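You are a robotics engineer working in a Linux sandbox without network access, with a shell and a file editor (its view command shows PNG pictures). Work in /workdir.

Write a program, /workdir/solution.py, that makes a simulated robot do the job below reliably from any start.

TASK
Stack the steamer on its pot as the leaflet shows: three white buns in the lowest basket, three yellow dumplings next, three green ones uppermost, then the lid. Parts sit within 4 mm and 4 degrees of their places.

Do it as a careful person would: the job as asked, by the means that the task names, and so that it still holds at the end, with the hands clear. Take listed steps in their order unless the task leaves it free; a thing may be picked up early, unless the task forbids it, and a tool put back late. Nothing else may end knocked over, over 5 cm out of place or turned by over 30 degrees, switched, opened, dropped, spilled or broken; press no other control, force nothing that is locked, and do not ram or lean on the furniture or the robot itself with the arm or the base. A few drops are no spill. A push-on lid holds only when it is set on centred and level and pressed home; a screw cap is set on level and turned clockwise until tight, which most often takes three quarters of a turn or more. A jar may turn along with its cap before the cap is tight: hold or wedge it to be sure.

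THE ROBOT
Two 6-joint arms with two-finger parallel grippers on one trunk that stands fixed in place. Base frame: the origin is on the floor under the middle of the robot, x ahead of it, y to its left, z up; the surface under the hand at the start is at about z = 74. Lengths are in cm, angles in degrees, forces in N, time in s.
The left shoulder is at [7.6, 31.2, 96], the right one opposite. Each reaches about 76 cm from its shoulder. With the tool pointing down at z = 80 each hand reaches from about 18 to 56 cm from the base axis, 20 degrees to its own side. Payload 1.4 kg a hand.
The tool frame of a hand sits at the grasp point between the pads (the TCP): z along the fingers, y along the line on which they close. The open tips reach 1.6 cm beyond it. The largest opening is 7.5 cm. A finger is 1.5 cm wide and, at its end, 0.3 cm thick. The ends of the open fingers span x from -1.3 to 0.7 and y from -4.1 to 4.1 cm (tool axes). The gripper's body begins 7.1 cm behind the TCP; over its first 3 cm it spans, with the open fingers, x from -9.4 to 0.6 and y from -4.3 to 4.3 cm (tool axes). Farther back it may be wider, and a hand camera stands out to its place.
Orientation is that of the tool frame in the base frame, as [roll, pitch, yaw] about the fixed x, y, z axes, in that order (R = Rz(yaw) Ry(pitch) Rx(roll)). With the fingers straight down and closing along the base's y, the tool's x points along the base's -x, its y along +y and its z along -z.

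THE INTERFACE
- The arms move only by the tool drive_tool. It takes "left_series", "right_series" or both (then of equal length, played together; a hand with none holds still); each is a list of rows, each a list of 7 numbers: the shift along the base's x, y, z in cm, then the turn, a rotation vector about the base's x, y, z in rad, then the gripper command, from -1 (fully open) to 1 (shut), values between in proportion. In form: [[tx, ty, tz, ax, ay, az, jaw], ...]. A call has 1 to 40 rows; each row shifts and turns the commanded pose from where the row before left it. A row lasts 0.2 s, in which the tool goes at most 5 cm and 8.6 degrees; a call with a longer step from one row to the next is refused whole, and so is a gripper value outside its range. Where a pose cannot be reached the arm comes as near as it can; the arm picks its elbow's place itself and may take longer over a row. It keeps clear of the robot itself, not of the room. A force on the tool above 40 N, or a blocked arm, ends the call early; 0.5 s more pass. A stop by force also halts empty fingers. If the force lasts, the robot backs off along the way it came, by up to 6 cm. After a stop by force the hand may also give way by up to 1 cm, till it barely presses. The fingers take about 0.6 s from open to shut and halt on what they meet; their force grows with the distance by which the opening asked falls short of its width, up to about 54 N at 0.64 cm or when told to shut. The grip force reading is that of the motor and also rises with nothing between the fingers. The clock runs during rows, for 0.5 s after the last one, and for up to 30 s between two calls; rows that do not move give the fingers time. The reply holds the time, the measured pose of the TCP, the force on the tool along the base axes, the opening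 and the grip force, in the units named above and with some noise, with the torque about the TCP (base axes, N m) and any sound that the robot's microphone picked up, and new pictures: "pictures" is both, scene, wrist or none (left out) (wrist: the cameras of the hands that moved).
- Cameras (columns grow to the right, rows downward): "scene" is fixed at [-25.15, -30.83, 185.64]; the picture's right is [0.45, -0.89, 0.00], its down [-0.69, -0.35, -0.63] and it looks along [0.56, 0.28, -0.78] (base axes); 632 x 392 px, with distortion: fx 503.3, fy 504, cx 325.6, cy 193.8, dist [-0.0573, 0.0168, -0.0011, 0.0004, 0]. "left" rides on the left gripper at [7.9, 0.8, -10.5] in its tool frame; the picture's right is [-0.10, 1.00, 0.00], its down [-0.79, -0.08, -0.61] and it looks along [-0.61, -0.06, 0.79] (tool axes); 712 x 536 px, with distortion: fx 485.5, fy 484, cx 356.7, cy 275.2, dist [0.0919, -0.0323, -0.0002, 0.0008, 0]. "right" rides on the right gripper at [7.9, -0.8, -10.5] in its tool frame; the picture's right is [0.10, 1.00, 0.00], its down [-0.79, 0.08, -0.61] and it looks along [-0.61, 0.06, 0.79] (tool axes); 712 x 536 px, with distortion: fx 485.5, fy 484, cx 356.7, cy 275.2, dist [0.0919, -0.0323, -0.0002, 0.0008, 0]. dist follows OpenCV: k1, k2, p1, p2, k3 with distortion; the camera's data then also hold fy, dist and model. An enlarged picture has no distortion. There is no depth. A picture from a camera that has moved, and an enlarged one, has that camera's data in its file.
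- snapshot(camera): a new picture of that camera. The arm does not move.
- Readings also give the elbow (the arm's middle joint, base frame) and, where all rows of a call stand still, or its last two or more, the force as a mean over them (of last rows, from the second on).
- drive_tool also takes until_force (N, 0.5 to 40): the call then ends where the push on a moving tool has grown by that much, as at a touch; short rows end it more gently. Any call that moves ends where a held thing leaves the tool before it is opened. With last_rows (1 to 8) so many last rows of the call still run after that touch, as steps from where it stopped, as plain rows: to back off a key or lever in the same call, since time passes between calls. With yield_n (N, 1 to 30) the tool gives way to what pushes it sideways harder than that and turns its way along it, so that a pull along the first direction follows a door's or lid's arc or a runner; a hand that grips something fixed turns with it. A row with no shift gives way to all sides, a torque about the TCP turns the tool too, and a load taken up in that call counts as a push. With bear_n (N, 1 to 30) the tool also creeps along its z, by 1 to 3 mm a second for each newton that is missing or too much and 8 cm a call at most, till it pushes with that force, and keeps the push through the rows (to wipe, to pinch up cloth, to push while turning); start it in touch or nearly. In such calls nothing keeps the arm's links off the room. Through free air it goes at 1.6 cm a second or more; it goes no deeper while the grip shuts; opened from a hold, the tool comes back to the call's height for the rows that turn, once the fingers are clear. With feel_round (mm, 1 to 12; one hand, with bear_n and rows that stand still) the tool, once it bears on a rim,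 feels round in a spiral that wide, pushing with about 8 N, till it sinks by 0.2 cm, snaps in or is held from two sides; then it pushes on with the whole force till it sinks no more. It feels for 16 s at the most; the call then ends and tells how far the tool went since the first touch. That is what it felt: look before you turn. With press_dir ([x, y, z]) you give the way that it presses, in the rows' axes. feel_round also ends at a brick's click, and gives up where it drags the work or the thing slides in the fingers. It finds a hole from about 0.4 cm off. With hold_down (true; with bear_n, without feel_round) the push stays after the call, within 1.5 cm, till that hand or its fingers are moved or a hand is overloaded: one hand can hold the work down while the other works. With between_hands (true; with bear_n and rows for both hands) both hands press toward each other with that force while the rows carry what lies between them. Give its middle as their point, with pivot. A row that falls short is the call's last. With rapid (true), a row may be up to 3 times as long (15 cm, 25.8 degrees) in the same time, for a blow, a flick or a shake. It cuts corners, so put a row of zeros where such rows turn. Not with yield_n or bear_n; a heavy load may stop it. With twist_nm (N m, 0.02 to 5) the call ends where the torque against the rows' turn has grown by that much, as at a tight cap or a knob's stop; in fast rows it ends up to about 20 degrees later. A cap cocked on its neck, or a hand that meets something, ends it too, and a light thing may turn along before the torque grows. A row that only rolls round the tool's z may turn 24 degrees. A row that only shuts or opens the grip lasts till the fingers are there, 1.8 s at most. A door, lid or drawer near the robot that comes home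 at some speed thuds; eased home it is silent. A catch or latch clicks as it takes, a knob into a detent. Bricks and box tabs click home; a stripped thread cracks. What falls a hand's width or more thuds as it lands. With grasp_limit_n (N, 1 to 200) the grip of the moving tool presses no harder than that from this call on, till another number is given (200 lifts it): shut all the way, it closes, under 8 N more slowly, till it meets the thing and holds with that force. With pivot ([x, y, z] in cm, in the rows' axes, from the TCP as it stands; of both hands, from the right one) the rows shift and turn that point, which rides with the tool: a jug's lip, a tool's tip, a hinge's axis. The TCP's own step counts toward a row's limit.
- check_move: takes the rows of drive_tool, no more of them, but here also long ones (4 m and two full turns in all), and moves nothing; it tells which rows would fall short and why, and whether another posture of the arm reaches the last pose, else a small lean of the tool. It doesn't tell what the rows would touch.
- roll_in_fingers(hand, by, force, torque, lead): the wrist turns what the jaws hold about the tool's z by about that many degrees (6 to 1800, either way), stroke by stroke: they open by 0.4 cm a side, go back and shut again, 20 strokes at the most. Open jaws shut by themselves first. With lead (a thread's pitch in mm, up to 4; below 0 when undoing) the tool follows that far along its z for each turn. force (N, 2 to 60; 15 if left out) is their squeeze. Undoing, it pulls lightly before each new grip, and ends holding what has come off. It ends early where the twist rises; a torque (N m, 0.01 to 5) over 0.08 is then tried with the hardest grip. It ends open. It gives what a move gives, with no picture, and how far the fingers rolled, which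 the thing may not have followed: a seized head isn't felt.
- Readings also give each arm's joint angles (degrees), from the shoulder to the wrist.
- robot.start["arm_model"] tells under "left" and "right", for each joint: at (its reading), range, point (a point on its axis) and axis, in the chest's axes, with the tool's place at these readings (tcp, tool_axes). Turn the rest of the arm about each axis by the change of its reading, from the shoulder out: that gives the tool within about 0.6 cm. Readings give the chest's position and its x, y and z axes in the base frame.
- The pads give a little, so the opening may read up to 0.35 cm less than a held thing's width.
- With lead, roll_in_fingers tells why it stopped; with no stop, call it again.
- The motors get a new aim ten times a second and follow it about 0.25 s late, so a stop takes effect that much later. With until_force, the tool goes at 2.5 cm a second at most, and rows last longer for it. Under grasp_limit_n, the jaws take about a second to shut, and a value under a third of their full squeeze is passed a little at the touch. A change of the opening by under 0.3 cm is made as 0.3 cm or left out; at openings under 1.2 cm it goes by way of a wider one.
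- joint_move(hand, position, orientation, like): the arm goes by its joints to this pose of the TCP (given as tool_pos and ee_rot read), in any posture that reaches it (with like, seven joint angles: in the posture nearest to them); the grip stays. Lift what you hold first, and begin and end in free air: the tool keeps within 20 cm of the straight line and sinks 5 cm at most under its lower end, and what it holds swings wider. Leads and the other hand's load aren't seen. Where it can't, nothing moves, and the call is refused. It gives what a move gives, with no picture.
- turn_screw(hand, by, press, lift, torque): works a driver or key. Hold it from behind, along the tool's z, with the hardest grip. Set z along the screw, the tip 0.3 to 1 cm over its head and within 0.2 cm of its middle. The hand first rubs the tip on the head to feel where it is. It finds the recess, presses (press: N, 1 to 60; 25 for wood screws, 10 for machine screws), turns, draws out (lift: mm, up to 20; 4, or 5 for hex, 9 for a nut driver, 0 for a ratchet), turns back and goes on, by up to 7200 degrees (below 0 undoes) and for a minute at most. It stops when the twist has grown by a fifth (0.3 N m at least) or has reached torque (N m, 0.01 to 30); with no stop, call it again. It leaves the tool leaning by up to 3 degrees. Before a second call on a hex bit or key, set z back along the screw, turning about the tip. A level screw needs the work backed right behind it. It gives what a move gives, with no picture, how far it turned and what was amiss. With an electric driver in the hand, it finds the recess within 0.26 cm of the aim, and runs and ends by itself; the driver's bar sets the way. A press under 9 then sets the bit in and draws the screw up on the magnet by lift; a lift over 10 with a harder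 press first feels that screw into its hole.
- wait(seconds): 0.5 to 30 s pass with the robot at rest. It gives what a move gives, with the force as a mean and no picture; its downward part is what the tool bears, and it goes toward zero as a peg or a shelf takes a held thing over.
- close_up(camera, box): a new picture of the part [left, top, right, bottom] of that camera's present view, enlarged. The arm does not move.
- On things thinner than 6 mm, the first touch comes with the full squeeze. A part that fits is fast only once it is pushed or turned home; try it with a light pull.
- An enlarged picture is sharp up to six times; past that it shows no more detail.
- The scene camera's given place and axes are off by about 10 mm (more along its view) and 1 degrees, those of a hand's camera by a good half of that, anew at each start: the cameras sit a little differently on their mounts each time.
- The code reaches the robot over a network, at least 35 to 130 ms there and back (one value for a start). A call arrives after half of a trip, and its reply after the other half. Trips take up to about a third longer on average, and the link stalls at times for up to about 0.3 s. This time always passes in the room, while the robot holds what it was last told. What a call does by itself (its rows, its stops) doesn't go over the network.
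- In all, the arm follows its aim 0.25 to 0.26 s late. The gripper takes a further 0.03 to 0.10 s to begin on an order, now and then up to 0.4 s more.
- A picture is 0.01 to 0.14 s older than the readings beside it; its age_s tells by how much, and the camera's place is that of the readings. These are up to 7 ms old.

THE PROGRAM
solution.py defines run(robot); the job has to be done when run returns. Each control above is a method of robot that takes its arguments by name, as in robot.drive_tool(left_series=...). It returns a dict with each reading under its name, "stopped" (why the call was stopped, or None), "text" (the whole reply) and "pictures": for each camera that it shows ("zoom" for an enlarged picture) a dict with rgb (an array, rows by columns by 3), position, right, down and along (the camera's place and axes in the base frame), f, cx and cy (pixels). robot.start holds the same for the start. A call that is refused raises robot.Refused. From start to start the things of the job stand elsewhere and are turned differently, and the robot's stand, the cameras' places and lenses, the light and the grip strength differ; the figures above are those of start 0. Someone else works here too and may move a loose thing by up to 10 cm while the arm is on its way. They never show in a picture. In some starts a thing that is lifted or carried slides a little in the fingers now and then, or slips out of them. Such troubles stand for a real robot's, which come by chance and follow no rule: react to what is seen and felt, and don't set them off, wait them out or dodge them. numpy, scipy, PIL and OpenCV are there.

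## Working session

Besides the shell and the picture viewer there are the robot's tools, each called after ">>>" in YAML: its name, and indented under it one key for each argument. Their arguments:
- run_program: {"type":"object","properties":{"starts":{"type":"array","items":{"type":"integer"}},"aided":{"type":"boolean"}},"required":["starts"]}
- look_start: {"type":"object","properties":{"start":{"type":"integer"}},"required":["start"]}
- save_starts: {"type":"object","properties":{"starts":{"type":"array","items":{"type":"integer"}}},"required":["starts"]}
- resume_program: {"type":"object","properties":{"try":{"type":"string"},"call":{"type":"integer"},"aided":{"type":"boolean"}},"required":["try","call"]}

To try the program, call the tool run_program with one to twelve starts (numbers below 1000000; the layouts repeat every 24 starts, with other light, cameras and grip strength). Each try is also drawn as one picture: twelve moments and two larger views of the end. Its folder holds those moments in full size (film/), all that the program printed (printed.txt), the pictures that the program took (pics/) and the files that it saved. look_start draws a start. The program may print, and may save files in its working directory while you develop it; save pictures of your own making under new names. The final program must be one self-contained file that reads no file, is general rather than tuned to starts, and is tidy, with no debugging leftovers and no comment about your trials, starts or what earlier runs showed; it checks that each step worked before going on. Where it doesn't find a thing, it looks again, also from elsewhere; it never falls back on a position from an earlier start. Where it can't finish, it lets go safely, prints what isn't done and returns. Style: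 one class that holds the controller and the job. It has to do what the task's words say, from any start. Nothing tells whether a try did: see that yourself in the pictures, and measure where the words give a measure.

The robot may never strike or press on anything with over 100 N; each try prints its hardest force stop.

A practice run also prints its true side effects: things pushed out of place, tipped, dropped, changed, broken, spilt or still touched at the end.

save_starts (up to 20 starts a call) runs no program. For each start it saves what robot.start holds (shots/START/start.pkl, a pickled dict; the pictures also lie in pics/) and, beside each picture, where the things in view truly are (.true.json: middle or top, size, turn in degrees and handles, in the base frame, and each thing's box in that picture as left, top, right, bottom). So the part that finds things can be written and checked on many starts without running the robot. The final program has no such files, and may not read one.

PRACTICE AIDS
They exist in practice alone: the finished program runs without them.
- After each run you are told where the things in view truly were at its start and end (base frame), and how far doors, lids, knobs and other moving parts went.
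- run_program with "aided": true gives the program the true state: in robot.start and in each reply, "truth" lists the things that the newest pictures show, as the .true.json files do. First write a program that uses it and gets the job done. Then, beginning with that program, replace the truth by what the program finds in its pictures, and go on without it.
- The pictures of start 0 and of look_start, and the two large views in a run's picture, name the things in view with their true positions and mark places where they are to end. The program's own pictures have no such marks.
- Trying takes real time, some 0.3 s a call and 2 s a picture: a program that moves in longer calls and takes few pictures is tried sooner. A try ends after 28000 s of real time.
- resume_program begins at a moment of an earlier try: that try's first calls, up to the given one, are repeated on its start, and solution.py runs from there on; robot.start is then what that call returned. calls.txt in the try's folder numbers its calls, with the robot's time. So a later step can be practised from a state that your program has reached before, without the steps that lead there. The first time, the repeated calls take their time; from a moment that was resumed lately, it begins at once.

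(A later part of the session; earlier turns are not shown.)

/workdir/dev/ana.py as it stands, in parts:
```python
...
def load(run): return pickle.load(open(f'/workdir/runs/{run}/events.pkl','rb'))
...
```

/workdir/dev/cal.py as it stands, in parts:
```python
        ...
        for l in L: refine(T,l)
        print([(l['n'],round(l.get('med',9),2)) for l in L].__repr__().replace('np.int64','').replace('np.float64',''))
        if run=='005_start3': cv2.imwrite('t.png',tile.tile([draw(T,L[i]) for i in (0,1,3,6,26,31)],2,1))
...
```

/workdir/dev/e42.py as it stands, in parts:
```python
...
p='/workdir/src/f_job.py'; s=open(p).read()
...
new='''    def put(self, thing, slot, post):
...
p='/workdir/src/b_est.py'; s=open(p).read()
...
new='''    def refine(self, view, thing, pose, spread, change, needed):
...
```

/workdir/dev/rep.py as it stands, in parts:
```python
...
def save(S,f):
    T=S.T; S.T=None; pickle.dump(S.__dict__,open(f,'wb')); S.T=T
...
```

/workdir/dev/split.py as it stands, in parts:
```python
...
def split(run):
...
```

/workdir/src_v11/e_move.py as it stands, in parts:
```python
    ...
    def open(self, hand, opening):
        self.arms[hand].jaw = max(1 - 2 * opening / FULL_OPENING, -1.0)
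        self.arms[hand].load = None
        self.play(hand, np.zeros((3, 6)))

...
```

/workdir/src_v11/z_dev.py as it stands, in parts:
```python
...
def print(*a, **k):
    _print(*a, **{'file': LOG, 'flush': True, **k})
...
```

View /workdir/runs/046_start108/film.png

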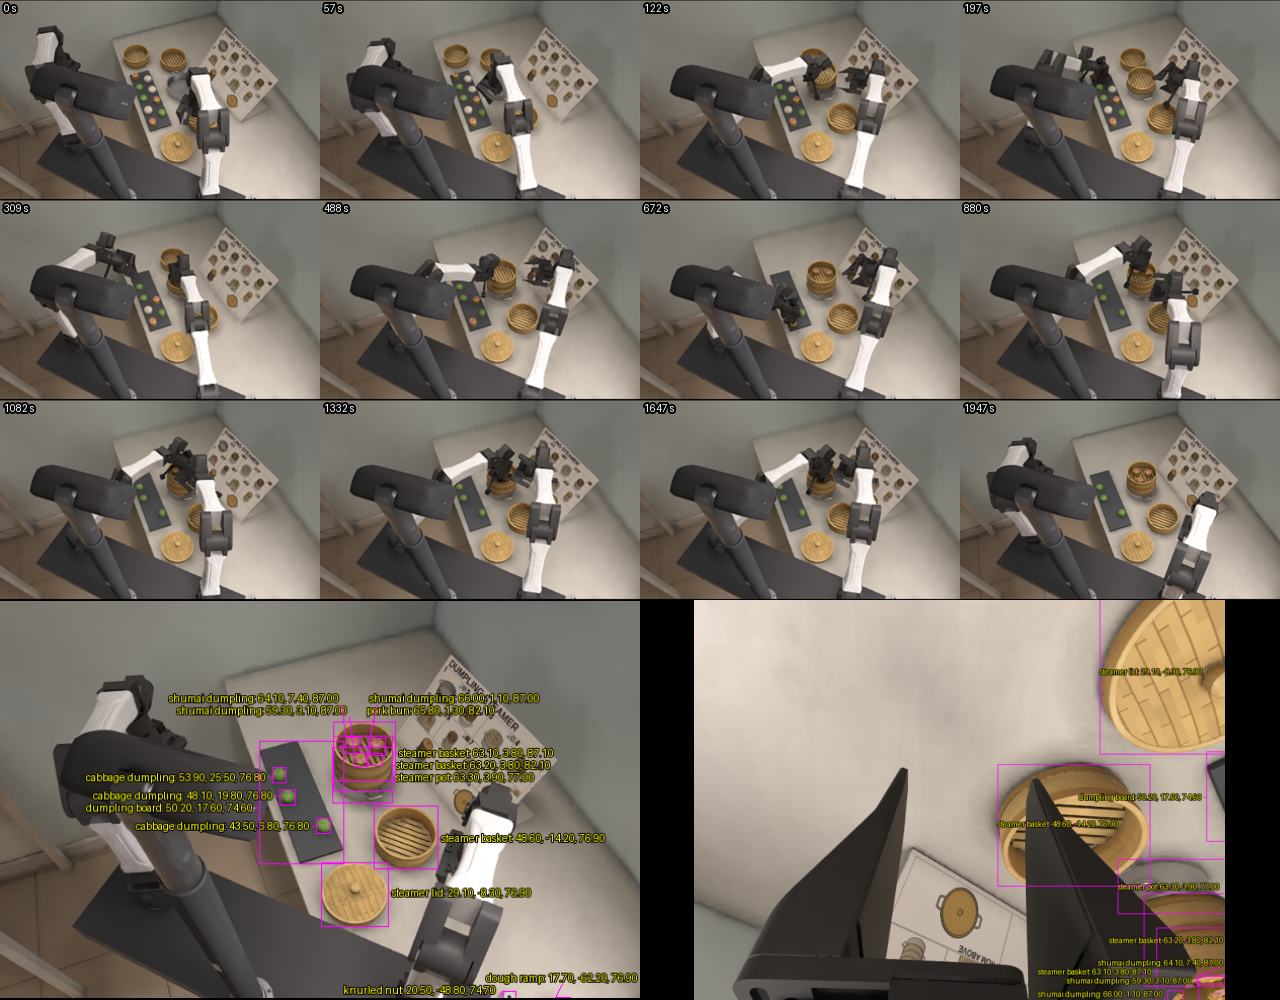

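```bash
cd /workdir; cat src/d_plan.py
```

```text
    # ------------------------------------------------------------ planning
    def solve(self, hand, poses):
        """The joint readings at which the tool truly has these poses, and the room to the limits."""
        aim = poses
        for _ in range(4):
            joints, room = inverse(hand, aim)
            aim = poses @ inv(self.tool(hand, joints=joints)) @ forward(hand, joints)
        return joints, room

    def reach(self, hand, pose):
        joints, room = self.solve(hand, pose)
        if room < -0.25:
            raise Setback(f"the {hand} hand does not reach {pose[:3, 3].round(1)}")
        return joints

    def over(self, hand, pose, height):
        """Tool poses a height above others, tipped up as far as the arm's stretch needs."""
        lacking = 0.8 - self.solve(hand, above(hand, pose, height))[1] if height else 0
        return above(hand, pose, height, np.clip(5 * lacking, 0, 3 * height))

    def arm_balls(self, hand, joints):
        """Balls that cover an arm with its fingers and its load."""
        centres, radii = self.bulk(hand, joints)
        points = [(x, y, z) for x, z in ((0, 0), (-1, -3), (-1, -6), (-4, -5)) for y in (-3, 0, 3)]
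        load = self.arms[hand].load
        if load:
            points = np.vstack([points, apply(self.own_pose(load), surface(load.kind)[::2])])
        return np.vstack([centres, apply(self.tool(hand, joints=joints), points)]), np.r_[radii, [1.8] * len(points)]

    def clearance(self, hand, joints, opening, skip=None, load=None, other=()):
        """For each row of joints, the least gap between the arm and the room.

        skip is a thing to leave out, load one that rides in the hand, other rows of the other arm's joints.
        """
        points = np.vstack([finger(side, opening) for side in (-1, 1)])
        if load:
            points = np.vstack([points, apply(self.own_pose(load), surface(load.kind))])
        centres, radii = self.bulk(hand, joints)
        radii = np.r_[np.zeros(len(points)), radii + 0.2]
        points = np.concatenate([apply(self.tool(hand, joints=joints), points), centres], 1)
        height = points[..., 2]
        gaps = np.minimum(height - TABLE, np.maximum(points[..., 0] - TRUNK_FRONT, height - TRUNK_TOP))
        if self.board is not None:
            gaps = np.minimum(gaps, np.maximum(self.beyond_board(points), height - BOARD_TOP))
        if self.leaflet is not None:
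            local = apply(inv(self.leaflet), points)
            before = local[..., 1] + LEAFLET_LEAN * local[..., 2]
            gaps = np.minimum(gaps, np.max([before, height - LEAFLET_TOP, abs(local[..., 0]) - 32], 0))
        for thing in self.things:
            if thing is not skip and not thing.hand:
                near = abs(points - self.place(thing)).max(-1) < SHAPES[thing.kind].radius + 9
                gaps[near] = np.minimum(gaps[near], distance(thing.kind, apply(inv(self.pose(thing)), points[near])))
        balls = [(centres, sizes + ARM_MARGIN) for centres, sizes in (self.arm_balls(OTHER[hand], j) for j in other)]
        if self.base.thing:
            wire = np.c_[np.vstack([HANDLE, -HANDLE]), np.full(2 * len(HANDLE), HANDLE_HEIGHT)]
            balls.append((apply(frame(self.place(self.base.thing), self.handles * UP), wire), np.full(len(wire), 0.8)))
        for centres, sizes in balls:
            near = np.all((points > centres.min(0) - 12) & (points < centres.max(0) + 12), -1)
            gaps[near] = np.minimum(gaps[near], (cdist(points[near], centres) - sizes).min(1))
        return (gaps - radii).min(1)

    def rate(self, hand, poses, opening, lift, skip=None):
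        """How good tool poses are to come down to from lift above: by their gaps and by the arm's room."""
        gap, room = np.full((2, len(poses)), np.inf)
        some = np.flatnonzero(inverse(hand, poses)[1] > -4)
        for share in (0, 0.3, 1):
            for rows in np.array_split(some, len(some) // 400 + 1) if len(some) else ():
                joints, spare = self.solve(hand, self.over(hand, poses[rows], share * lift))
                room[rows] = np.minimum(room[rows], spare)
                if (spare > 0).any():
                    rows, joints = rows[spare > 0], joints[spare > 0]
                    gap[rows] = np.minimum(gap[rows], self.clearance(hand, joints, opening, skip))
            some = some[(room[some] > 0) & (gap[some] > -0.1)]
        merit = np.full(len(poses), -np.inf)
        merit[some] = np.interp(gap[some], (-0.1, 0.5, 2), (-0.6, 0.7, 1.4)) + 0.25 * np.minimum(room[some], 1.2)
        for failure in self.failures:
            merit -= 0.5 * (abs(step(failure, poses)) < (1.5, 1.5, 1.5, 20, 20, 20)).all(1)
        return merit

    def rate_slot(self, hand, slot, poses, skip=None):
        """Rate tool poses at a slot, each at its best height for letting go: (merits, heights)."""
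        drops = np.array(DROPS if slot.kind in LAYERS else [0])
        opening = HOLDS[slot.kind].loose
        merits = np.array([self.rate(hand, frame(drop * UP) @ poses, opening, slot.lift, skip) - 0.9 * drop
                           for drop in drops])
        return merits.max(0), drops[merits.argmax(0)]

    def plan_round(self, hand, thing, slot):
        """The best hold of a dumpling or the lid. It keeps its tilt and roll, but may be turned on the way.

        A roll lifts one finger over the rim of the basket. A shumai's straight sides are taken without it.
        """
        headings, loose = np.arange(0, 360, 6.0), HOLDS[thing.kind].loose
        tilt, roll = grid(np.arange(18, 62, 3.0), np.arange(-24, 25, 8.0) if thing.kind in LAYERS else [0])
        grips = body_grip(thing.kind, headings, tilt[:, None], roll[:, None])
        put = self.rate_slot(hand, slot, (self.slot_pose(slot) @ grips).reshape(-1, 4, 4), thing)[0]
        put = put.reshape(len(tilt), -1) - (0.03 if thing.kind == "shumai" else 0.008) * abs(roll[:, None])
        some = np.argsort(-put.max(1))[:30]
        ends, put, tilt, roll = self.slot_pose(slot) @ grips[some], put[some], tilt[some], roll[some]
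        grips = body_grip(thing.kind, headings, tilt[:, None], roll[:, None] * (thing.kind != "shumai"))
        plans = []
        for opening, bonus in ((loose + 1.8, 0.1), (loose + 0.9, 0), (loose + 0.2, -0.3)):
            pick = self.rate(hand, (self.pose(thing) @ grips).reshape(-1, 4, 4), opening, self.lift_for(thing), thing)
            pick = pick.reshape(put.shape) + bonus
            merit = np.minimum(pick.max(1), put.max(1)) + 0.3 * (pick.max(1) + put.max(1)) - 0.004 * tilt
            i = merit.argmax()
            plans.append(Record(hand=hand, merit=merit[i], opening=opening, grip=grips[i, pick[i].argmax()],
                                tipping=np.eye(4), end=ends[i, put[i].argmax()]))
        return max(plans, key=lambda plan: plan.merit)

    def free_homes(self, thing):
        """Free places for a thing: on the board, or where a basket or the lid has stood."""
        on_board = np.transpose(grid(np.linspace(-0.41, 0.41, 15), (-0.22, 0, 0.22), [0])) * (*BOARD_SIZE, 0)
        homes = apply(self.board, on_board) if thing.kind in LAYERS else np.array(self.homes)
        for other in self.things:
            if other is not thing:
                apart = norm(homes[:, :2] - self.place(other)[:2], axis=1)
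                homes = homes[apart > 0.97 * (SHAPES[other.kind].radius + SHAPES[thing.kind].radius)]
        return homes

    def rate_homes(self, hand, thing, centre):
        """For each tilt, the best tool pose to let go of a dumpling on its board: (poses, merits).

        centre is its middle in the tool's frame. Homes near the arm and far from the board's edge are best.
        """
        homes = self.free_homes(thing) + (SHAPES[thing.kind].radius + 0.3) * UP
        if not len(homes):
            raise Setback(f"there is no place to set the {thing.kind} down")
        costs = 0.03 * norm(homes - shoulder(hand), axis=1) + 0.2 * (self.beyond_board(homes) + BOARD_SIZE[1] / 2)
        index, heading = grid(np.argsort(costs)[:8], np.arange(0, 360, 12.0))
        poses = tool_pose(homes[index], heading, STRAY_TILTS[:, None]) @ frame(np.negative(centre))
        merits = self.rate(hand, poses.reshape(-1, 4, 4), HOLDS[thing.kind].loose + 0.8, LIFT, thing)
        merits = np.minimum(merits.reshape(poses.shape[:2]), 1) - costs[index]
        return poses[np.arange(len(poses)), merits.argmax(1)], merits.max(1)

    def plan_stray(self, hand, thing):
        """The best hold by which to set a dumpling that is tipped or hemmed in on its board, as upright as can be.

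        Where room is short, the fingers open less, and at last take it by their very tips.
        """
        hold = HOLDS[thing.kind]
        heading, tilt, roll = grid(np.arange(0, 360, 7.5), STRAY_TILTS, (-20, -10, 0, 10, 20))
        holds = tool_pose(self.centre(thing), heading, tilt) @ spin(2, roll)
        axes = self.pose(thing)[:3, 2] @ holds[:, :3, :3]
        ends, put = self.rate_homes(hand, thing, hold.pinch)
        put = (put - leaning_cost(axes @ ends[:, 2, :3].T)).max(1) - abs(axes[:, 1]) - 0.005 * abs(roll)
        plans = []
        for room, pinch, cost in ((1.4, hold.pinch, 0), (0.4, hold.pinch, 0.3), (0.4, (0.1, 0, 1.3), 0.8)):
            poses, opening = holds @ frame(np.negative(pinch)), hold.loose + room
            merit = np.minimum(self.rate(hand, poses, opening, self.lift_for(thing), thing), 0.9) + put - cost
            plans.append(Record(hand=hand, merit=merit.max() - 3, opening=opening, tipping=np.eye(4), end=None,
                                grip=inv(self.pose(thing)) @ poses[merit.argmax()]))
            i = merit.argmax(); plans[-1].note = dict(head=heading[i], tilt=tilt[i], roll=roll[i], askew=np.degrees(np.arcsin(axes[i, 1])).round(), put=put[i].round(2), cost=cost)  # DEV
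        return max(plans, key=lambda plan: plan.merit)

    def plan_aside(self, thing):
        """The best tool pose in which to let go of a held thing at a free home."""
        held = self.own_pose(thing)
        if thing.kind in LAYERS:
            poses, merits = self.rate_homes(thing.hand, thing, apply(held, [middle(thing.kind)])[0])
            merits -= leaning_cost((poses @ held)[:, 2, 2])
        else:
            places = frame(self.free_homes(thing)[:, None] + 0.25 * UP, np.outer(np.arange(0, 360, 10), UP))
            poses = places.reshape(-1, 4, 4) @ inv(held)
            merits = self.rate(thing.hand, poses, HOLDS[thing.kind].loose, LIFT)
            merits -= 0.02 * norm(poses[:, :3, 3] - self.place(thing), axis=1)
        if not np.isfinite(merits).any():
            raise Setback(f"there is no place to set the {thing.kind} down")
        print("   aside", merits.max().round(2), step(np.eye(4), poses[merits.argmax()]).round(1), "lean", np.degrees(np.arccos((poses[merits.argmax()] @ held)[2, 2])).round())  # DEV
        return poses[merits.argmax()]

    def plan_basket(self, hand, thing, slot):
        """The best hold of a basket's wall, from which its slats can be turned along the pot's handles.

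        A hand on its own side of the basket leaves the slats in view of the other. A far basket is
        pinched with the hand leaning toward the robot, which tips it up into the hold.
        """
        heading, tilt, side = grid(np.arange(0, 360, 6.0), np.arange(12, 62, 4.0), (-1, 1))
        grips = wall_grip(heading, tilt, side)
        slats = self.handles + self.turn(thing) - bearing(self.pose(thing)[:3, 0])
        farther = frame(REACH_MARGIN * unit(self.slot_pose(slot)[:3, 3] - shoulder(hand)))
        ends = farther @ self.slot_pose(slot) @ spin(2, -slats) @ grips
        fits = self.rate_slot(hand, slot, ends, thing)[0].reshape(60, -1)
        rows = np.arange(60)
        choices = np.array([fits[(rows + k) % 60] - 0.1 * abs(wrap(k, 30)) - (k % 30 > 0) - (k > 0) for k in rows])
        put, turns = choices.max(0).ravel(), 6.0 * choices.argmax(0).ravel()
        plans = []
        for lean in (0, 8, 16, 24, 32, 40):
            pivot = frame(grips[:, :3, 3])
            tipping = pivot @ frame(turn=-lean * side[:, None] * level(heading)) @ inv(pivot)
            pick = np.full(len(put), -np.inf)
            some = np.isfinite(put)
            pick[some] = self.rate(hand, self.pose(thing) @ (tipping @ grips)[some], 4.0, self.lift_for(thing))
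            merit = np.minimum(pick, put) + 0.3 * (pick + put) - 0.03 * lean - 0.006 * tilt
            merit -= 0.5 * (side != SIDE[hand])
            i = merit.argmax()
            plans.append(Record(hand=hand, merit=merit[i], opening=4.0, grip=tipping[i] @ grips[i], tipping=tipping[i],
                                end=self.slot_pose(slot) @ spin(2, turns[i] - slats) @ grips[i]))
            if merit[i] > 1.8:
                break
        return max(plans, key=lambda plan: plan.merit)

    def plan(self, thing, slot):
        """The best plan of both hands; the nearer one is preferred. A plan without an end is for a stray."""
        planner = self.plan_basket if thing.kind == "basket" else self.plan_round
        tipped = thing.kind in LAYERS and self.pose(thing)[2, 2] < 0.98
        plans = [planner(hand, thing, slot) for hand in HANDS if not tipped]
        if thing.kind in LAYERS and not any(np.isfinite(plan.merit) for plan in plans):
            plans += [self.plan_stray(hand, thing) for hand in HANDS]
        return max(plans, key=lambda plan: plan.merit - 0.02 * norm(self.place(thing) - shoulder(plan.hand)))

    def plan_setting(self, thing, slot):
        """The best pose, relative to its slot, in which to let go of a held thing. A dumpling may be tipped."""
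        turns = np.arange(0, 360, 3.0)
        cost = 0.002 * abs(wrap(self.handles + turns - bearing(self.pose(thing)[:3, 0])))
        if thing.kind == "basket":
            cost = 0.03 * abs(wrap(turns, 180)) + 2 * (abs(wrap(turns, 180)) > 1)
            turns = turns - thing.slats
        tips = [(tilt, angle) for tilt in (6, 11) for angle in range(0, 360, 60) if thing.kind in LAYERS]
        best = (-np.inf, None)
        for tilt, angle in [(0, 0), *tips]:
            settings = spin(2, turns) @ frame(0.025 * tilt * UP, tilt * level(angle))
            poses = self.slot_pose(slot) @ settings @ inv(self.own_pose(thing))
            merits, drops = self.rate_slot(thing.hand, slot, poses)
            merits -= cost + 0.065 * tilt
            k = merits.argmax()
            best = max(best, (merits[k], frame(drops[k] * UP) @ settings[k]), key=lambda choice: choice[0])
            if best[0] > 0.6:
                break
        print("   setting merit %.2f" % best[0], best[1] is not None and step(np.eye(4), best[1]).round(2), "held", step(np.eye(4), self.own_pose(thing)).round(2))  # DEV
        if best[1] is None:
            raise Setback(f"the {thing.kind} cannot be set down as it is held")
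        return best[1]

    def route(self, hand, goal):
        """Joint waypoints to a goal: straight if that is clear, else over the lowest clear arc."""
        start = self.posture[hand].joints

        def gaps(rows):
            return self.clearance(hand, rows, self.posture[hand].opening, load=self.arms[hand].load,
                                  other=[self.posture[OTHER[hand]].joints])

        def raised(joints, height, back):
            pose = forward(hand, joints)
            place = pose[:3, 3] - back * level(joints[0]) + max(height - pose[2, 3], 0) * UP
            poses = frame(place, -np.outer(np.arange(0, 42, 3), level(joints[0] + 90))) @ frame(-pose[:3, 3]) @ pose
            options, room = inverse(hand, poses)
            return options[np.argmax(room > 0.2)] if (room > 0.2).any() else joints

        ends, at_ends = forward(hand, np.array([start, goal]))[:, :3, 3], gaps(np.array([start, goal]))
        if at_ends[1] < 0:
            raise Setback(f"no room for the {hand} hand at {ends[1].round(1)}")
        arcs = sorted(((rise, *backs) for rise in (-9, 0, 2, 4, 7, 11, 16, 22) for backs in
                       ((0, 0), (0, 7), (7, 0), (7, 7), (14, 14))), key=lambda arc: arc[0] + 0.4 * sum(arc[1:]))
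        fair, lead_in = [], LEAD_IN if start[0] > goal[0] else -LEAD_IN
        for rise, first, last in arcs:
            height = ends[:, 2].max() + rise if rise >= 0 else 0
            path = np.array([start, raised(start, height, first), raised(goal, height, last) + lead_in, goal])
            rows = np.vstack([np.linspace(a, b, int(abs(b - a).max() / 1.2) + 2) for a, b in zip(path, path[1:])])
            away = norm(forward(hand, rows)[:, None, :3, 3] - ends, axis=2)
            wanted, found = np.minimum((at_ends - 0.25 + 0.2 * away).min(1), 2.2), gaps(rows)
            spare = (found - wanted).min()
            if spare >= 0 and self.is_allowed(hand, rows):
                print("   route", hand[0], rise, first, last, "ends", at_ends.round(1), "least %.1f" % found.min())  # DEV
                return path[1:]
            if spare < 0 and (found > np.minimum(wanted, 1.2) - 0.2).all():
                fair.append((spare, path, rows))
        for _, path, rows in sorted(fair, key=lambda choice: -choice[0])[:3]:
            if self.is_allowed(hand, rows):
                print("   route fair", hand[0], round(_, 2), "ends", at_ends.round(1), "least %.1f" % gaps(rows).min())  # DEV
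                return path[1:]
        raise Setback(f"no clear way for the {hand} hand")

    def is_allowed(self, hand, joints):
        """Whether the robot itself would let the tool follow these rows of joints."""
        joints = joints[np.linspace(0, len(joints) - 1, 30).astype(int)]
        poses = forward(hand, np.vstack([self.arms[hand].aim, joints[1:]]))
        text = self.robot.check_move(**self.series(hand, step(poses[:-1], poses[1:])))["text"]
        if "short by" in text: print("CHECK", text[:300])  # DEV
        return "short by" not in text

    def viewpoint(self, hand, target, steepness, busy=(), unlike=()):
        """Joints from which a hand's camera has a good view of a place, clear of the other arm's poses."""
        heading, slant, span, roll = grid(bearing(target - shoulder(hand)) + np.arange(-72, 73, 12.0),
                                          steepness + np.arange(-35, 15, 7.0), (25, 29, 33, 38, 44),
                                          np.arange(-120, 121, 30.0))
        sights = tool_pose(target, heading, 90 - slant) @ frame(-np.outer(span, UP), np.outer(roll, UP))
        lens, poses = sights[:, :3, 3], sights @ spin(1, VIEW_LEAD) @ frame(-self.mount(hand)[:3, 3])
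        joints, room = self.solve(hand, poses)
        merit = (-abs(slant - steepness) / 8 - abs(span - 28) / 8 - abs(joints[:, 4:]).sum(1) / 200
                 - abs(joints - self.posture[hand].joints).max(1) / 200)
        for used in unlike:
            merit -= 3 * (norm(lens - used, axis=1) < 12)
        some = np.flatnonzero((room > 0.8) & (poses[:, 2, 3] > TABLE + 12) & (slant > 10))
        some = some[np.argsort(-merit[some])[:600]]
        if len(some):
            other = [self.posture[OTHER[hand]].joints, *busy]
            gaps = self.clearance(hand, joints[some], FULL_OPENING, other=other)
            merit = np.where(gaps > 1, merit[some] + 3 * np.minimum(gaps - 3, 0), -np.inf)
            for row in busy or other:
                centres, radii = self.arm_balls(OTHER[hand], row)
                for spot in target + 6 * level(np.arange(0, 360, 45.0)):
                    along = np.maximum(unit(lens[some] - spot) @ (centres - spot).T, 0)
                    hit = (norm(centres - spot, axis=1) ** 2 - along ** 2 < radii ** 2).any(1)
                    merit -= 0.4 * hit / max(len(busy), 1)
            k = some[merit.argmax()]; print("   viewpoint", hand[0], "merit %.1f" % merit.max(), "heading %.0f" % heading[k], "slant", slant[k], "span", span[k], "roll", roll[k])  # DEV
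            if np.isfinite(merit.max()):
                return joints[some[merit.argmax()]]
        raise Setback(f"the {hand} camera has no view of {target.round(1)}")
```

```bash
cd /workdir; cat > /tmp/m.py <<'E'
import sys,glob,os
from PIL import Image, ImageDraw
d='/workdir/runs/046_start108'
C=[(int(l.split()[0]),float(l.split()[1]),l.split()[3]) for l in open(d+'/calls.txt')]
F=[f for f in sorted(glob.glob(d+'/pics/*.png'),key=lambda f:int(os.path.basename(f).split('_')[0])) if '/000_' not in f]
S=[c[0] for c in C if c[2]=='snapshot']
P=[p for p in zip(S,F) if p[0]>405]
print(len(S),len(F),[(c,f[-8:-4]) for c,f in P])
Q=[p for p in P if 408<p[0]<640][:20]
W=Image.new('RGB',(5*356,4*268))
for i,(c,f) in enumerate(Q):
    im=Image.open(f).resize((356,268)); ImageDraw.Draw(im).text((4,4),str(c)+f[-9:-4],fill=(255,0,0)); W.paste(im,(i%5*356,i//5*268))
W.save('/tmp/m.png')
print([c for c in C if c[2]=='joint_move'])
E
python /tmp/m.py
```

```text
140 140 [(410, 'left'), (415, 'left'), (417, 'ight'), (441, 'left'), (444, 'left'), (456, 'left'), (461, 'left'), (463, 'ight'), (483, 'left'), (487, 'ight'), (494, 'left'), (500, 'left'), (512, 'left'), (516, 'ight'), (523, 'left'), (528, 'left'), (542, 'left'), (547, 'left'), (549, 'ight'), (587, 'left'), (591, 'left'), (603, 'left'), (607, 'ight'), (614, 'left'), (617, 'left'), (630, 'left'), (634, 'ight'), (641, 'left'), (646, 'left'), (659, 'left'), (663, 'ight'), (670, 'left'), (676, 'left'), (688, 'left'), (692, 'ight'), (699, 'left'), (705, 'left'), (717, 'left'), (721, 'ight'), (728, 'left'), (733, 'left'), (751, 'left'), (755, 'ight'), (762, 'left'), (768, 'left'), (787, 'left'), (791, 'ight'), (798, 'left'), (804, 'left'), (818, 'left'), (822, 'ight'), (829, 'left'), (835, 'left'), (848, 'left'), (852, 'ight'), (859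, 'left'), (863, 'left'), (885, 'left'), (890, 'left'), (892, 'ight'), (936, 'left'), (940, 'ight'), (947, 'left'), (953, 'left'), (964, 'left'), (969, 'left'), (971, 'ight'), (1005, 'ight'), (1010, 'ight'), (1017, 'ight'), (1022, 'ight'), (1024, 'left')]
[(136, 253.0, 'joint_move'), (782, 1475.5, 'joint_move')]
```

View /tmp/m.png

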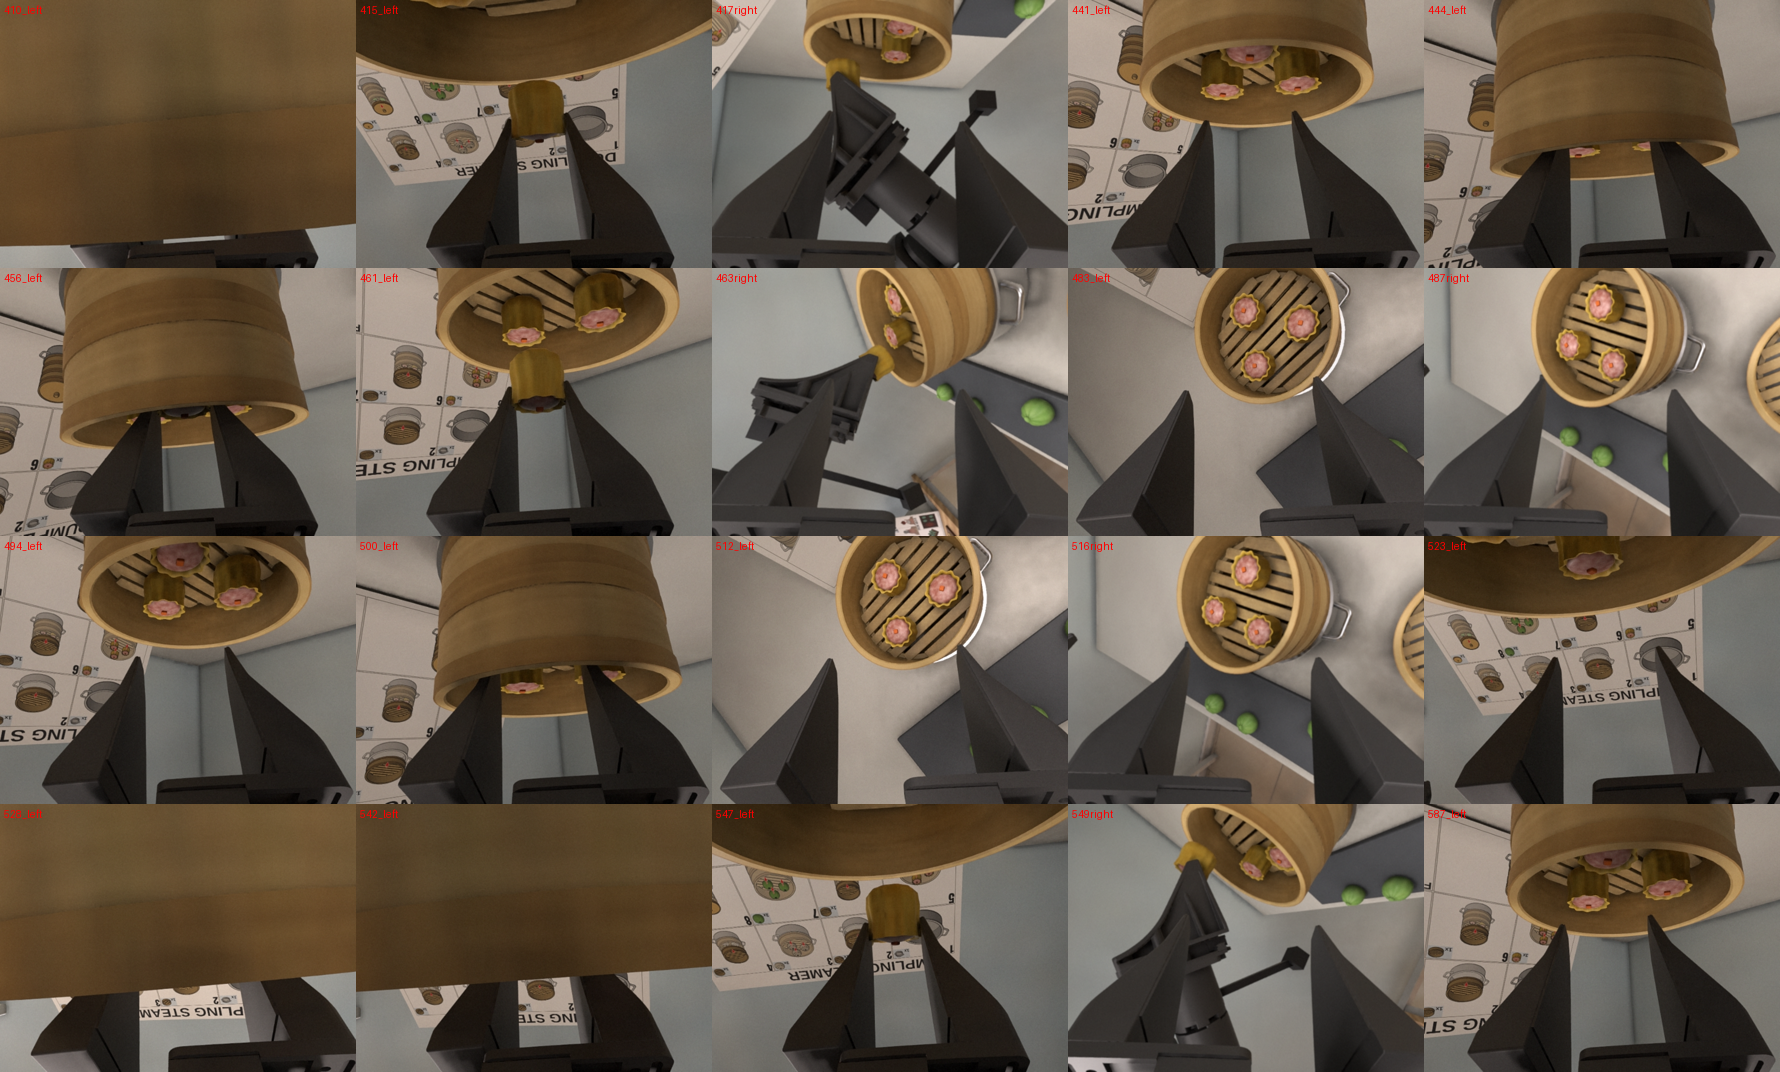

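```bash
cd /workdir; cat > /tmp/a.py <<'E'
import pickle,glob,numpy as np
for s in 'AD':
    a=[]
    for d in sorted(glob.glob('runs/030_*')):
        a+=[(o[1][1][0],o[1][1][1],o[1][2][1],o[1][2][0]) for o in pickle.load(open(d+'/grips.pkl','rb')) if o[0]==s]
    a=np.array(a); f=a[:,1:3].mean(1); print(s,'noise',(a[:,1]-a[:,2]).std()/1.41, 'moved',(abs(a[:,0]-a[:,3])>.05).sum())
    for lo,hi in ((3.76,4),(3.69,3.76),(3.6,3.69),(3.5,3.6),(3.4,3.5),(3.2,3.4),(3,3.2),(2.5,3)):
        k=(a[:,0]>=lo)&(a[:,0]<hi)
        if k.any(): print('  ',lo,hi,k.sum(),'f %.2f +- %.2f'%(f[k].mean(),f[k].std()))
    print('  accept',[(T,(f>T).mean().round(2)) for T in (.8,1,1.2,1.4,1.6)])
for d in sorted(glob.glob('runs/039_*')):
    out=pickle.load(open(d+'/grips.pkl','rb'))
    for key in sorted({o[:2] for o in out}):
        a=np.array([o[2][1][:2] for o in out if o[:2]==key and not o[2][1][2]])[:60]
        if len(a)>20:
            p=np.polyfit(a[:,0],a[:,1],1); print(d[-2:],key,len(a),'k %.1f zero %.2f'%(-p[0],-p[1]/p[0]),[(T,(a[:,1]>T).mean().round(2)) for T in (.8,1,1.2,1.4)])
E
python /tmp/a.py | sed 's/np.float64//g'; grep -n "tries\|\.force\|force=" src/*.py | grep -v z_dev
```

```text
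A noise 0.3292319797637434 moved 0
   3.6 3.69 5 f 1.40 +- 0.11
   3.5 3.6 16 f 2.19 +- 0.28
   3.4 3.5 34 f 2.85 +- 0.31
   3.2 3.4 30 f 3.83 +- 0.94
   3 3.2 12 f 2.37 +- 1.16
   2.5 3 9 f 4.59 +- 1.29
  accept [(0.8, (1.0)), (1, (0.99)), (1.2, (0.97)), (1.4, (0.93)), (1.6, (0.89))]
D noise 1.0574432499751876 moved 2
   3.76 4 14 f 0.64 +- 0.26
   3.69 3.76 18 f 0.96 +- 0.18
   3.6 3.69 9 f 1.25 +- 0.18
   3.5 3.6 21 f 2.06 +- 0.29
   3.4 3.5 13 f 2.52 +- 0.33
   3.2 3.4 20 f 2.33 +- 1.24
   3 3.2 7 f 2.64 +- 0.69
   2.5 3 4 f 6.17 +- 3.17
  accept [(0.8, (0.82)), (1, (0.75)), (1.2, (0.62)), (1.4, (0.52)), (1.6, (0.5))]
t1 ('bun', 'left') 60 k 5.1 zero 4.44 [(0.8, (0.77)), (1, (0.62)), (1.2, (0.58)), (1.4, (0.55))]
t1 ('bun', 'right') 60 k 5.5 zero 4.48 [(0.8, (0.72)), (1, (0.57)), (1.2, (0.52)), (1.4, (0.5))]
t1 ('green', 'left') 60 k 5.6 zero 3.82 [(0.8, (0.82)), (1, (0.65)), (1.2, (0.53)), (1.4, (0.38))]
t1 ('green', 'right') 60 k 6.8 zero 3.88 [(0.8, (0.73)), (1, (0.58)), (1.2, (0.52)), (1.4, (0.43))]
t2 ('bun', 'left') 60 k 5.1 zero 4.47 [(0.8, (0.72)), (1, (0.63)), (1.2, (0.52)), (1.4, (0.43))]
t2 ('bun', 'right') 60 k 5.0 zero 4.51 [(0.8, (0.83)), (1, (0.63)), (1.2, (0.55)), (1.4, (0.47))]
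t2 ('green', 'left') 60 k -0.7 zero 1.86 [(0.8, (0.48)), (1, (0.35)), (1.2, (0.23)), (1.4, (0.12))]
t2 ('green', 'right') 60 k 3.6 zero 3.90 [(0.8, (0.7)), (1, (0.52)), (1.2, (0.42)), (1.4, (0.35))]
t4 ('bun', 'right') 59 k 5.1 zero 4.47 [(0.8, (0.63)), (1, (0.54)), (1.2, (0.44)), (1.4, (0.36))]
t4 ('green', 'left') 60 k 6.3 zero 3.84 [(0.8, (0.85)), (1, (0.63)), (1.2, (0.42)), (1.4, (0.38))]
t4 ('green', 'right') 60 k 6.3 zero 3.83 [(0.8, (0.83)), (1, (0.78)), (1.2, (0.65)), (1.4, (0.52))]
t7 ('bun', 'left') 60 k 4.6 zero 4.53 [(0.8, (0.9)), (1, (0.7)), (1.2, (0.62)), (1.4, (0.57))]
t7 ('green', 'left') 60 k -0.4 zero 1.40 [(0.8, (0.33)), (1, (0.15)), (1.2, (0.08)), (1.4, (0.05))]
src/a_head.py:115:    "basket": Record(height=4.9, pinch=(0, 0, 0), widths=(0.33, 1.05), loose=1.55, force=35, mass=0.09),
src/a_head.py:116:    "lid": Record(height=5.25, pinch=(0, 0, 1.0), widths=(1.6, 2.65), loose=3.2, force=25, mass=0.08),
src/a_head.py:117:    "bun": Record(height=1.35, pinch=(0.3, 0, 0.9), widths=(2.8, 4.7), loose=5.1, force=2, mass=0.03),
src/a_head.py:118:    "shumai": Record(height=2.1, pinch=(0.3, 0, 0.85), widths=(2.0, 3.8), loose=4.15, force=4, mass=0.02),
src/a_head.py:119:    "green": Record(height=1.27, pinch=(0.3, 0, 0.9), widths=(2.3, 4.1), loose=4.5, force=2, mass=0.02),
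src/e_move.py:127:    def settle(self, hand, goal, tolerance, point=(0, 0, 0), tries=6, hovering=False):
src/e_move.py:132:        for _ in range(tries):
src/e_move.py:163:            self.play(hand, np.zeros((18, 6)), grasp_limit_n=hold.force)
src/e_move.py:168:            if (first.grip + now.grip) / 2 > 0.8 * hold.force or not hold.widths[0] < now.opening < hold.widths[1]:
src/f_job.py:102:            self.slots.append(Record(kind=kind, below=below, offset=offset, lift=lift, thing=None, tries=0))
src/f_job.py:133:        return self.misfit(slot) < np.multiply(SOFT_LIMITS if slot.kind in LAYERS else LIMITS, 0.9 + 0.1 * slot.tries)
src/f_job.py:178:        self.settle(hand, goal(lift), ROUGH, tries=3)
src/f_job.py:232:        set_down, tries = (self.set_in, 3) if thing.kind in LAYERS else (self.set_on, 4)
src/f_job.py:233:        for _ in range(tries):
src/f_job.py:276:        self.trim(carry, AIMING, hovering=True, tries=3)
src/f_job.py:278:        self.trim(carry, SETTING, tries=3)
src/f_job.py:313:            slot.tries += 1
```

```bash
cd /workdir; ls runs/02[6-9]*/grips.pkl runs/03[0-2]*/grips.pkl | tr '\n' ' '; cat > /tmp/a.py <<'E'
import pickle,glob,numpy as np,collections
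for d in sorted(glob.glob('runs/02[6-9]_*')+glob.glob('runs/03[12]_*')):
    try: out=pickle.load(open(d+'/grips.pkl','rb'))
    except Exception: continue
    if not isinstance(out[0][1],int): continue
    for key in sorted({o[:2] for o in out}):
        O=[o[2] for o in out if o[:2]==key and o[2]]
        def f(c):
            cl=[x for x in c if x[0]=='close']
            if not cl: return '-'
            x=cl[-1]; up=[y for y in c if y[0] in('up','setback')]
            return '%d/%.1f'%(x[1]*100,x[2])+(('>%d'%(up[0][1]*100)+'S'*(up[0][0]=='setback')) if up and (abs(up[0][1]-x[1])>.1 or up[0][0]=='setback') else '')
        print(d[5:],key[0],' '.join(f(c) for c in O))
E
python /tmp/a.py | sort -k1.1,1.3 -k2,2 | cut -c1-230
```

```text
runs/028_start0/grips.pkl runs/028_start1/grips.pkl runs/028_start10/grips.pkl runs/028_start15/grips.pkl runs/028_start16/grips.pkl runs/028_start19/grips.pkl runs/028_start2/grips.pkl runs/028_start3/grips.pkl runs/028_start5/grips.pkl runs/028_start6/grips.pkl runs/028_start7/grips.pkl runs/028_start8/grips.pkl runs/030_start0/grips.pkl runs/030_start14/grips.pkl runs/030_start2/grips.pkl runs/030_start22/grips.pkl runs/032_start10/grips.pkl runs/032_start15/grips.pkl runs/032_start19/grips.pkl runs/032_start2/grips.pkl runs/032_start6/grips.pkl runs/032_start8/grips.pkl 028_start0 a 319/4.1 319/4.3 319/3.9 306/4.7 304/5.0
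028_start15 a 319/2.5>286 294/6.0 322/2.9>0S 300/4.9 300/5.5 319/3.8 316/3.1 314/3.6 314/3.6 302/5.8 302/5.3 308/5.4 316/3.7 314/2.9
028_start16 a 317/3.2 317/3.7 315/3.7 315/4.3 323/3.4 300/5.3 315/3.0 302/4.8 305/4.4 315/3.4 315/4.0 300/5.1
028_start19 a 322/3.0 322/3.0 318/3.6 318/3.6 317/3.2 317/3.6 317/3.3 315/3.5 307/4.2 317/2.8 317/3.8 315/3.7 315/4.0 315/3.7
028_start2 a 298/4.5 316/3.7>304 301/5.3 298/5.6 294/5.0 308/4.0 295/5.1 302/3.9 300/4.6 298/5.2 297/6.0 314/2.6 300/4.7 298/5.1
028_start3 a 0/7.4
028_start6 a 330/3.2 320/4.5 320/3.5 317/3.5 317/3.5 315/3.0 315/3.8 322/3.1 320/3.9 317/3.1 317/3.4 317/3.5
028_start7 a 323/3.1 317/3.2>248 267/4.3
028_start8 a 319/3.5 304/4.9 322/3.2 320/3.3 319/3.3 320/3.9 320/3.6 319/3.8 320/4.1 320/4.3 319/3.6 319/3.2 319/3.6 322/4.4
028_start0 b 354/0.7>319 341/1.0>326 330/1.9>295 310/1.2 312/1.6>4S 284/3.4 315/1.1>0S 308/0.8 308/1.3 310/0.7>275 308/1.7>273 315/0.9>277 310/1.1>277
028_start1 b 334/2.2>0S 348/1.1>0S 339/0.9 341/0.9 343/0.9 345/0.9 345/1.0 348/0.7>0S 315/3.0 319/2.8 341/1.3>299 304/4.4 345/0.7>0S 348/0.5>0S
028_start10 b 337/2.4 340/2.2 351/1.7 337/1.6 322/3.1 337/2.0>263 266/1.4
028_start15 b 356/0.8>322 353/1.0>0S 347/1.2 333/2.0 339/2.2 333/2.5 336/2.2 333/2.5 336/1.9 347/1.1 322/4.3>288
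028_start16 b 345/1.2>0S 340/0.8>0S 338/0.9>0S 342/0.6>0S 342/1.3>0S 310/3.6 340/0.9>0S 315/2.2 338/0.7 340/1.2 342/1.3 288/18.2 305/2.7 302/3.0
028_start19 b 347/0.9 350/0.9>0S 347/1.5 370/0.4>331 344/1.5 346/1.2 331/2.3 344/1.5 347/0.9 333/2.2 354/1.2 346/1.5 330/2.1 342/1.6
028_start2 b 286/4.8 337/0.7>300 342/0.8>0S 337/0.7>270 342/0.7>294
028_start3 b 356/1.1>0S 344/1.4 347/1.0>310 344/1.6>9S 344/0.6>0S 322/2.3 316/3.1 338/1.3 341/1.4 344/1.2 319/2.8 341/0.8>307 341/0.6>264 298/1.2
028_start5 b 333/2.5 317/3.4 330/2.2 343/1.1>307 340/1.4>290 340/1.0>0S 337/0.8>0S 340/1.7>271 320/1.6>267 277/1.1 277/1.3>254 277/0.9 244/4.7
028_start7 b 330/1.3 333/1.5 346/0.6>300 304/2.2 300/4.0 340/1.0>244S 271/3.3
028_start8 b 337/1.6>0S 346/1.0 340/0.7>295 338/1.9>263 310/0.8>0S 290/2.0 311/1.0 317/1.1>7S 315/1.1>299 311/1.6 283/3.4 277/3.9 310/2.0 313/1.7>272
028_start0 c 308/5.3 308/5.4 317/4.2 326/2.7 317/4.2 317/4.2 326/3.3 323/3.2 321/2.9 328/2.8>312 321/3.6 319/3.5 319/3.4 319/3.4
028_start1 c 326/2.9 317/4.0 321/3.1 319/3.8 317/4.0 317/3.7 315/4.0 321/3.1 319/2.8 317/3.1 315/3.3 321/2.6 319/3.6 317/3.6
028_start10 c 318/4.5 326/2.9 318/3.9 315/3.7 315/3.6 315/3.6 322/3.1 318/3.3 318/3.0 315/3.8 322/2.5 318/3.1 318/4.0
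028_start15 c 314/3.2 322/2.9>258 294/3.2>280 291/3.2 291/4.6 286/4.7 272/6.2
028_start16 c 320/3.4 325/2.3>285 240/15.6
028_start3 c 316/2.8>254 285/3.0>257 282/2.3 288/2.8>264 288/2.6>229 242/5.4
028_start5 c 304/3.6 314/3.0 320/2.8>277 290/4.8 294/4.7 297/5.1 294/5.6 297/4.8 290/6.7 314/3.0 297/5.4 290/6.6 290/5.9 294/5.2
028_start6 c 330/3.1 328/3.8 309/5.5 320/4.4 320/3.9 328/2.8 320/4.2 317/4.1 317/3.2 317/3.5 325/3.3 322/3.2 322/3.7 330/3.1
028_start8 c 322/3.5 319/3.5 313/5.1 331/2.8 317/4.8 331/3.2>292 320/3.9>0S 313/2.7>229 257/3.9
028_start1 d 348/1.3 332/2.4 310/5.1 328/2.5 332/3.0 345/0.7>0S 312/4.2 321/3.0 319/3.8 341/1.5>0S 339/2.2>299
028_start10 d 303/4.6 348/1.1>315 329/2.2 340/1.4 303/5.8 326/2.6 333/1.8 329/2.2 344/1.1 303/5.0 296/1.4 315/2.9 318/2.2 300/4.8
028_start19 d 312/5.0 314/5.4 314/4.7 312/4.5 346/1.4 293/9.8 304/3.3 290/5.4 306/3.0 320/2.3
028_start2 d 335/2.5>0S 344/1.0>0S 333/2.2>0S
028_start5 d 337/2.5 350/1.3>0S 323/4.3 356/1.8>0S 337/2.2>320 343/2.4>0S
028_start6 d 312/4.6 346/1.1 333/2.4 346/1.4 330/2.2 343/1.6 320/2.7
028_start7 d 337/2.4>320 337/2.0>300 346/1.2>0S 333/2.2>294
032_start15 a 286/5.8 294/5.2 297/4.5 297/4.6 294/5.1 300/4.4 297/4.5 294/4.9 300/4.7 297/5.0 294/5.4 294/5.5 300/4.5 294/4.6
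032_start19 a 310/4.1 318/3.3 269/6.0
032_start2 a 272/7.4
032_start6 a 320/3.3 320/3.1 317/3.1 317/3.7 315/3.0 302/5.3 291/7.3 307/4.0 299/5.9
032_start8 a 319/3.4>290 299/5.4 319/3.5 319/3.6>281 301/6.0 320/3.4>301 308/4.2 317/3.8
032_start10 b 318/3.8>274
032_start15 b 314/3.9 314/3.8 302/4.7 319/3.3 316/3.0 302/5.3 302/5.3 300/5.9 300/5.3 297/5.0 316/3.5 302/4.9 302/5.6 319/2.6>291
032_start19 b 317/3.8 317/3.7 317/3.4 325/2.2 323/2.9 322/2.7 322/3.4 322/3.7 322/3.8 330/3.0 318/3.4 318/3.0 326/3.1 318/4.3
032_start2 b 321/3.4 321/3.8 321/3.8 321/3.3 321/3.5 321/3.6 321/3.3 319/4.1 322/4.5 321/3.6 318/3.6 321/4.3 321/4.0 321/3.6
032_start8 b 315/3.0 315/3.6 315/3.0 315/3.0 315/3.2 322/3.1 322/3.3>0S 299/5.2 304/4.2 304/4.2 313/2.9 301/4.8 299/5.3 302/4.7
032_start10 c 296/4.7 300/4.2 292/5.2 303/3.9 303/3.8 296/4.5 292/4.7 300/4.2 292/4.6 296/4.7 292/5.6 296/4.0 300/3.5 292/5.8
032_start15 c 297/4.9 297/5.4 314/2.9 300/5.1 297/5.7 274/5.8
032_start6 c 296/5.4 294/6.0 294/5.8 307/4.0 299/4.4 299/5.0 304/4.6 299/5.0 296/5.4 294/6.0 299/5.0 296/5.9 315/3.2 299/4.7
032_start8 c 301/5.5 299/6.1 297/5.9 295/5.5 301/4.7>284 295/4.3 290/4.9 293/3.5 293/3.8 295/3.7 292/5.0 293/4.5 261/6.5
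032_start10 d 322/3.0 318/3.3 318/3.0 326/2.3 322/2.4 318/2.8 318/2.8 315/3.4 303/5.0 318/2.9 318/3.2 318/3.6 318/3.9
032_start19 d 325/3.7 323/2.8 322/3.7 320/3.1 318/3.3 318/3.7 326/3.9 318/4.0 318/3.7 309/4.8 317/2.9 317/3.2 317/3.0 302/5.1
032_start2 d 318/3.4>309S 302/3.3 298/4.6 295/5.4 300/4.5 295/4.7 314/2.4 290/5.3 295/4.3 286/6.0 298/3.1 286/5.4 293/5.2 300/5.1
032_start6 d 307/5.3 315/3.8 322/3.1 307/5.4 317/3.7 317/3.8 315/3.6 304/5.5 320/2.5 317/3.3 304/4.6 299/5.0 317/2.5 299/4.8
```

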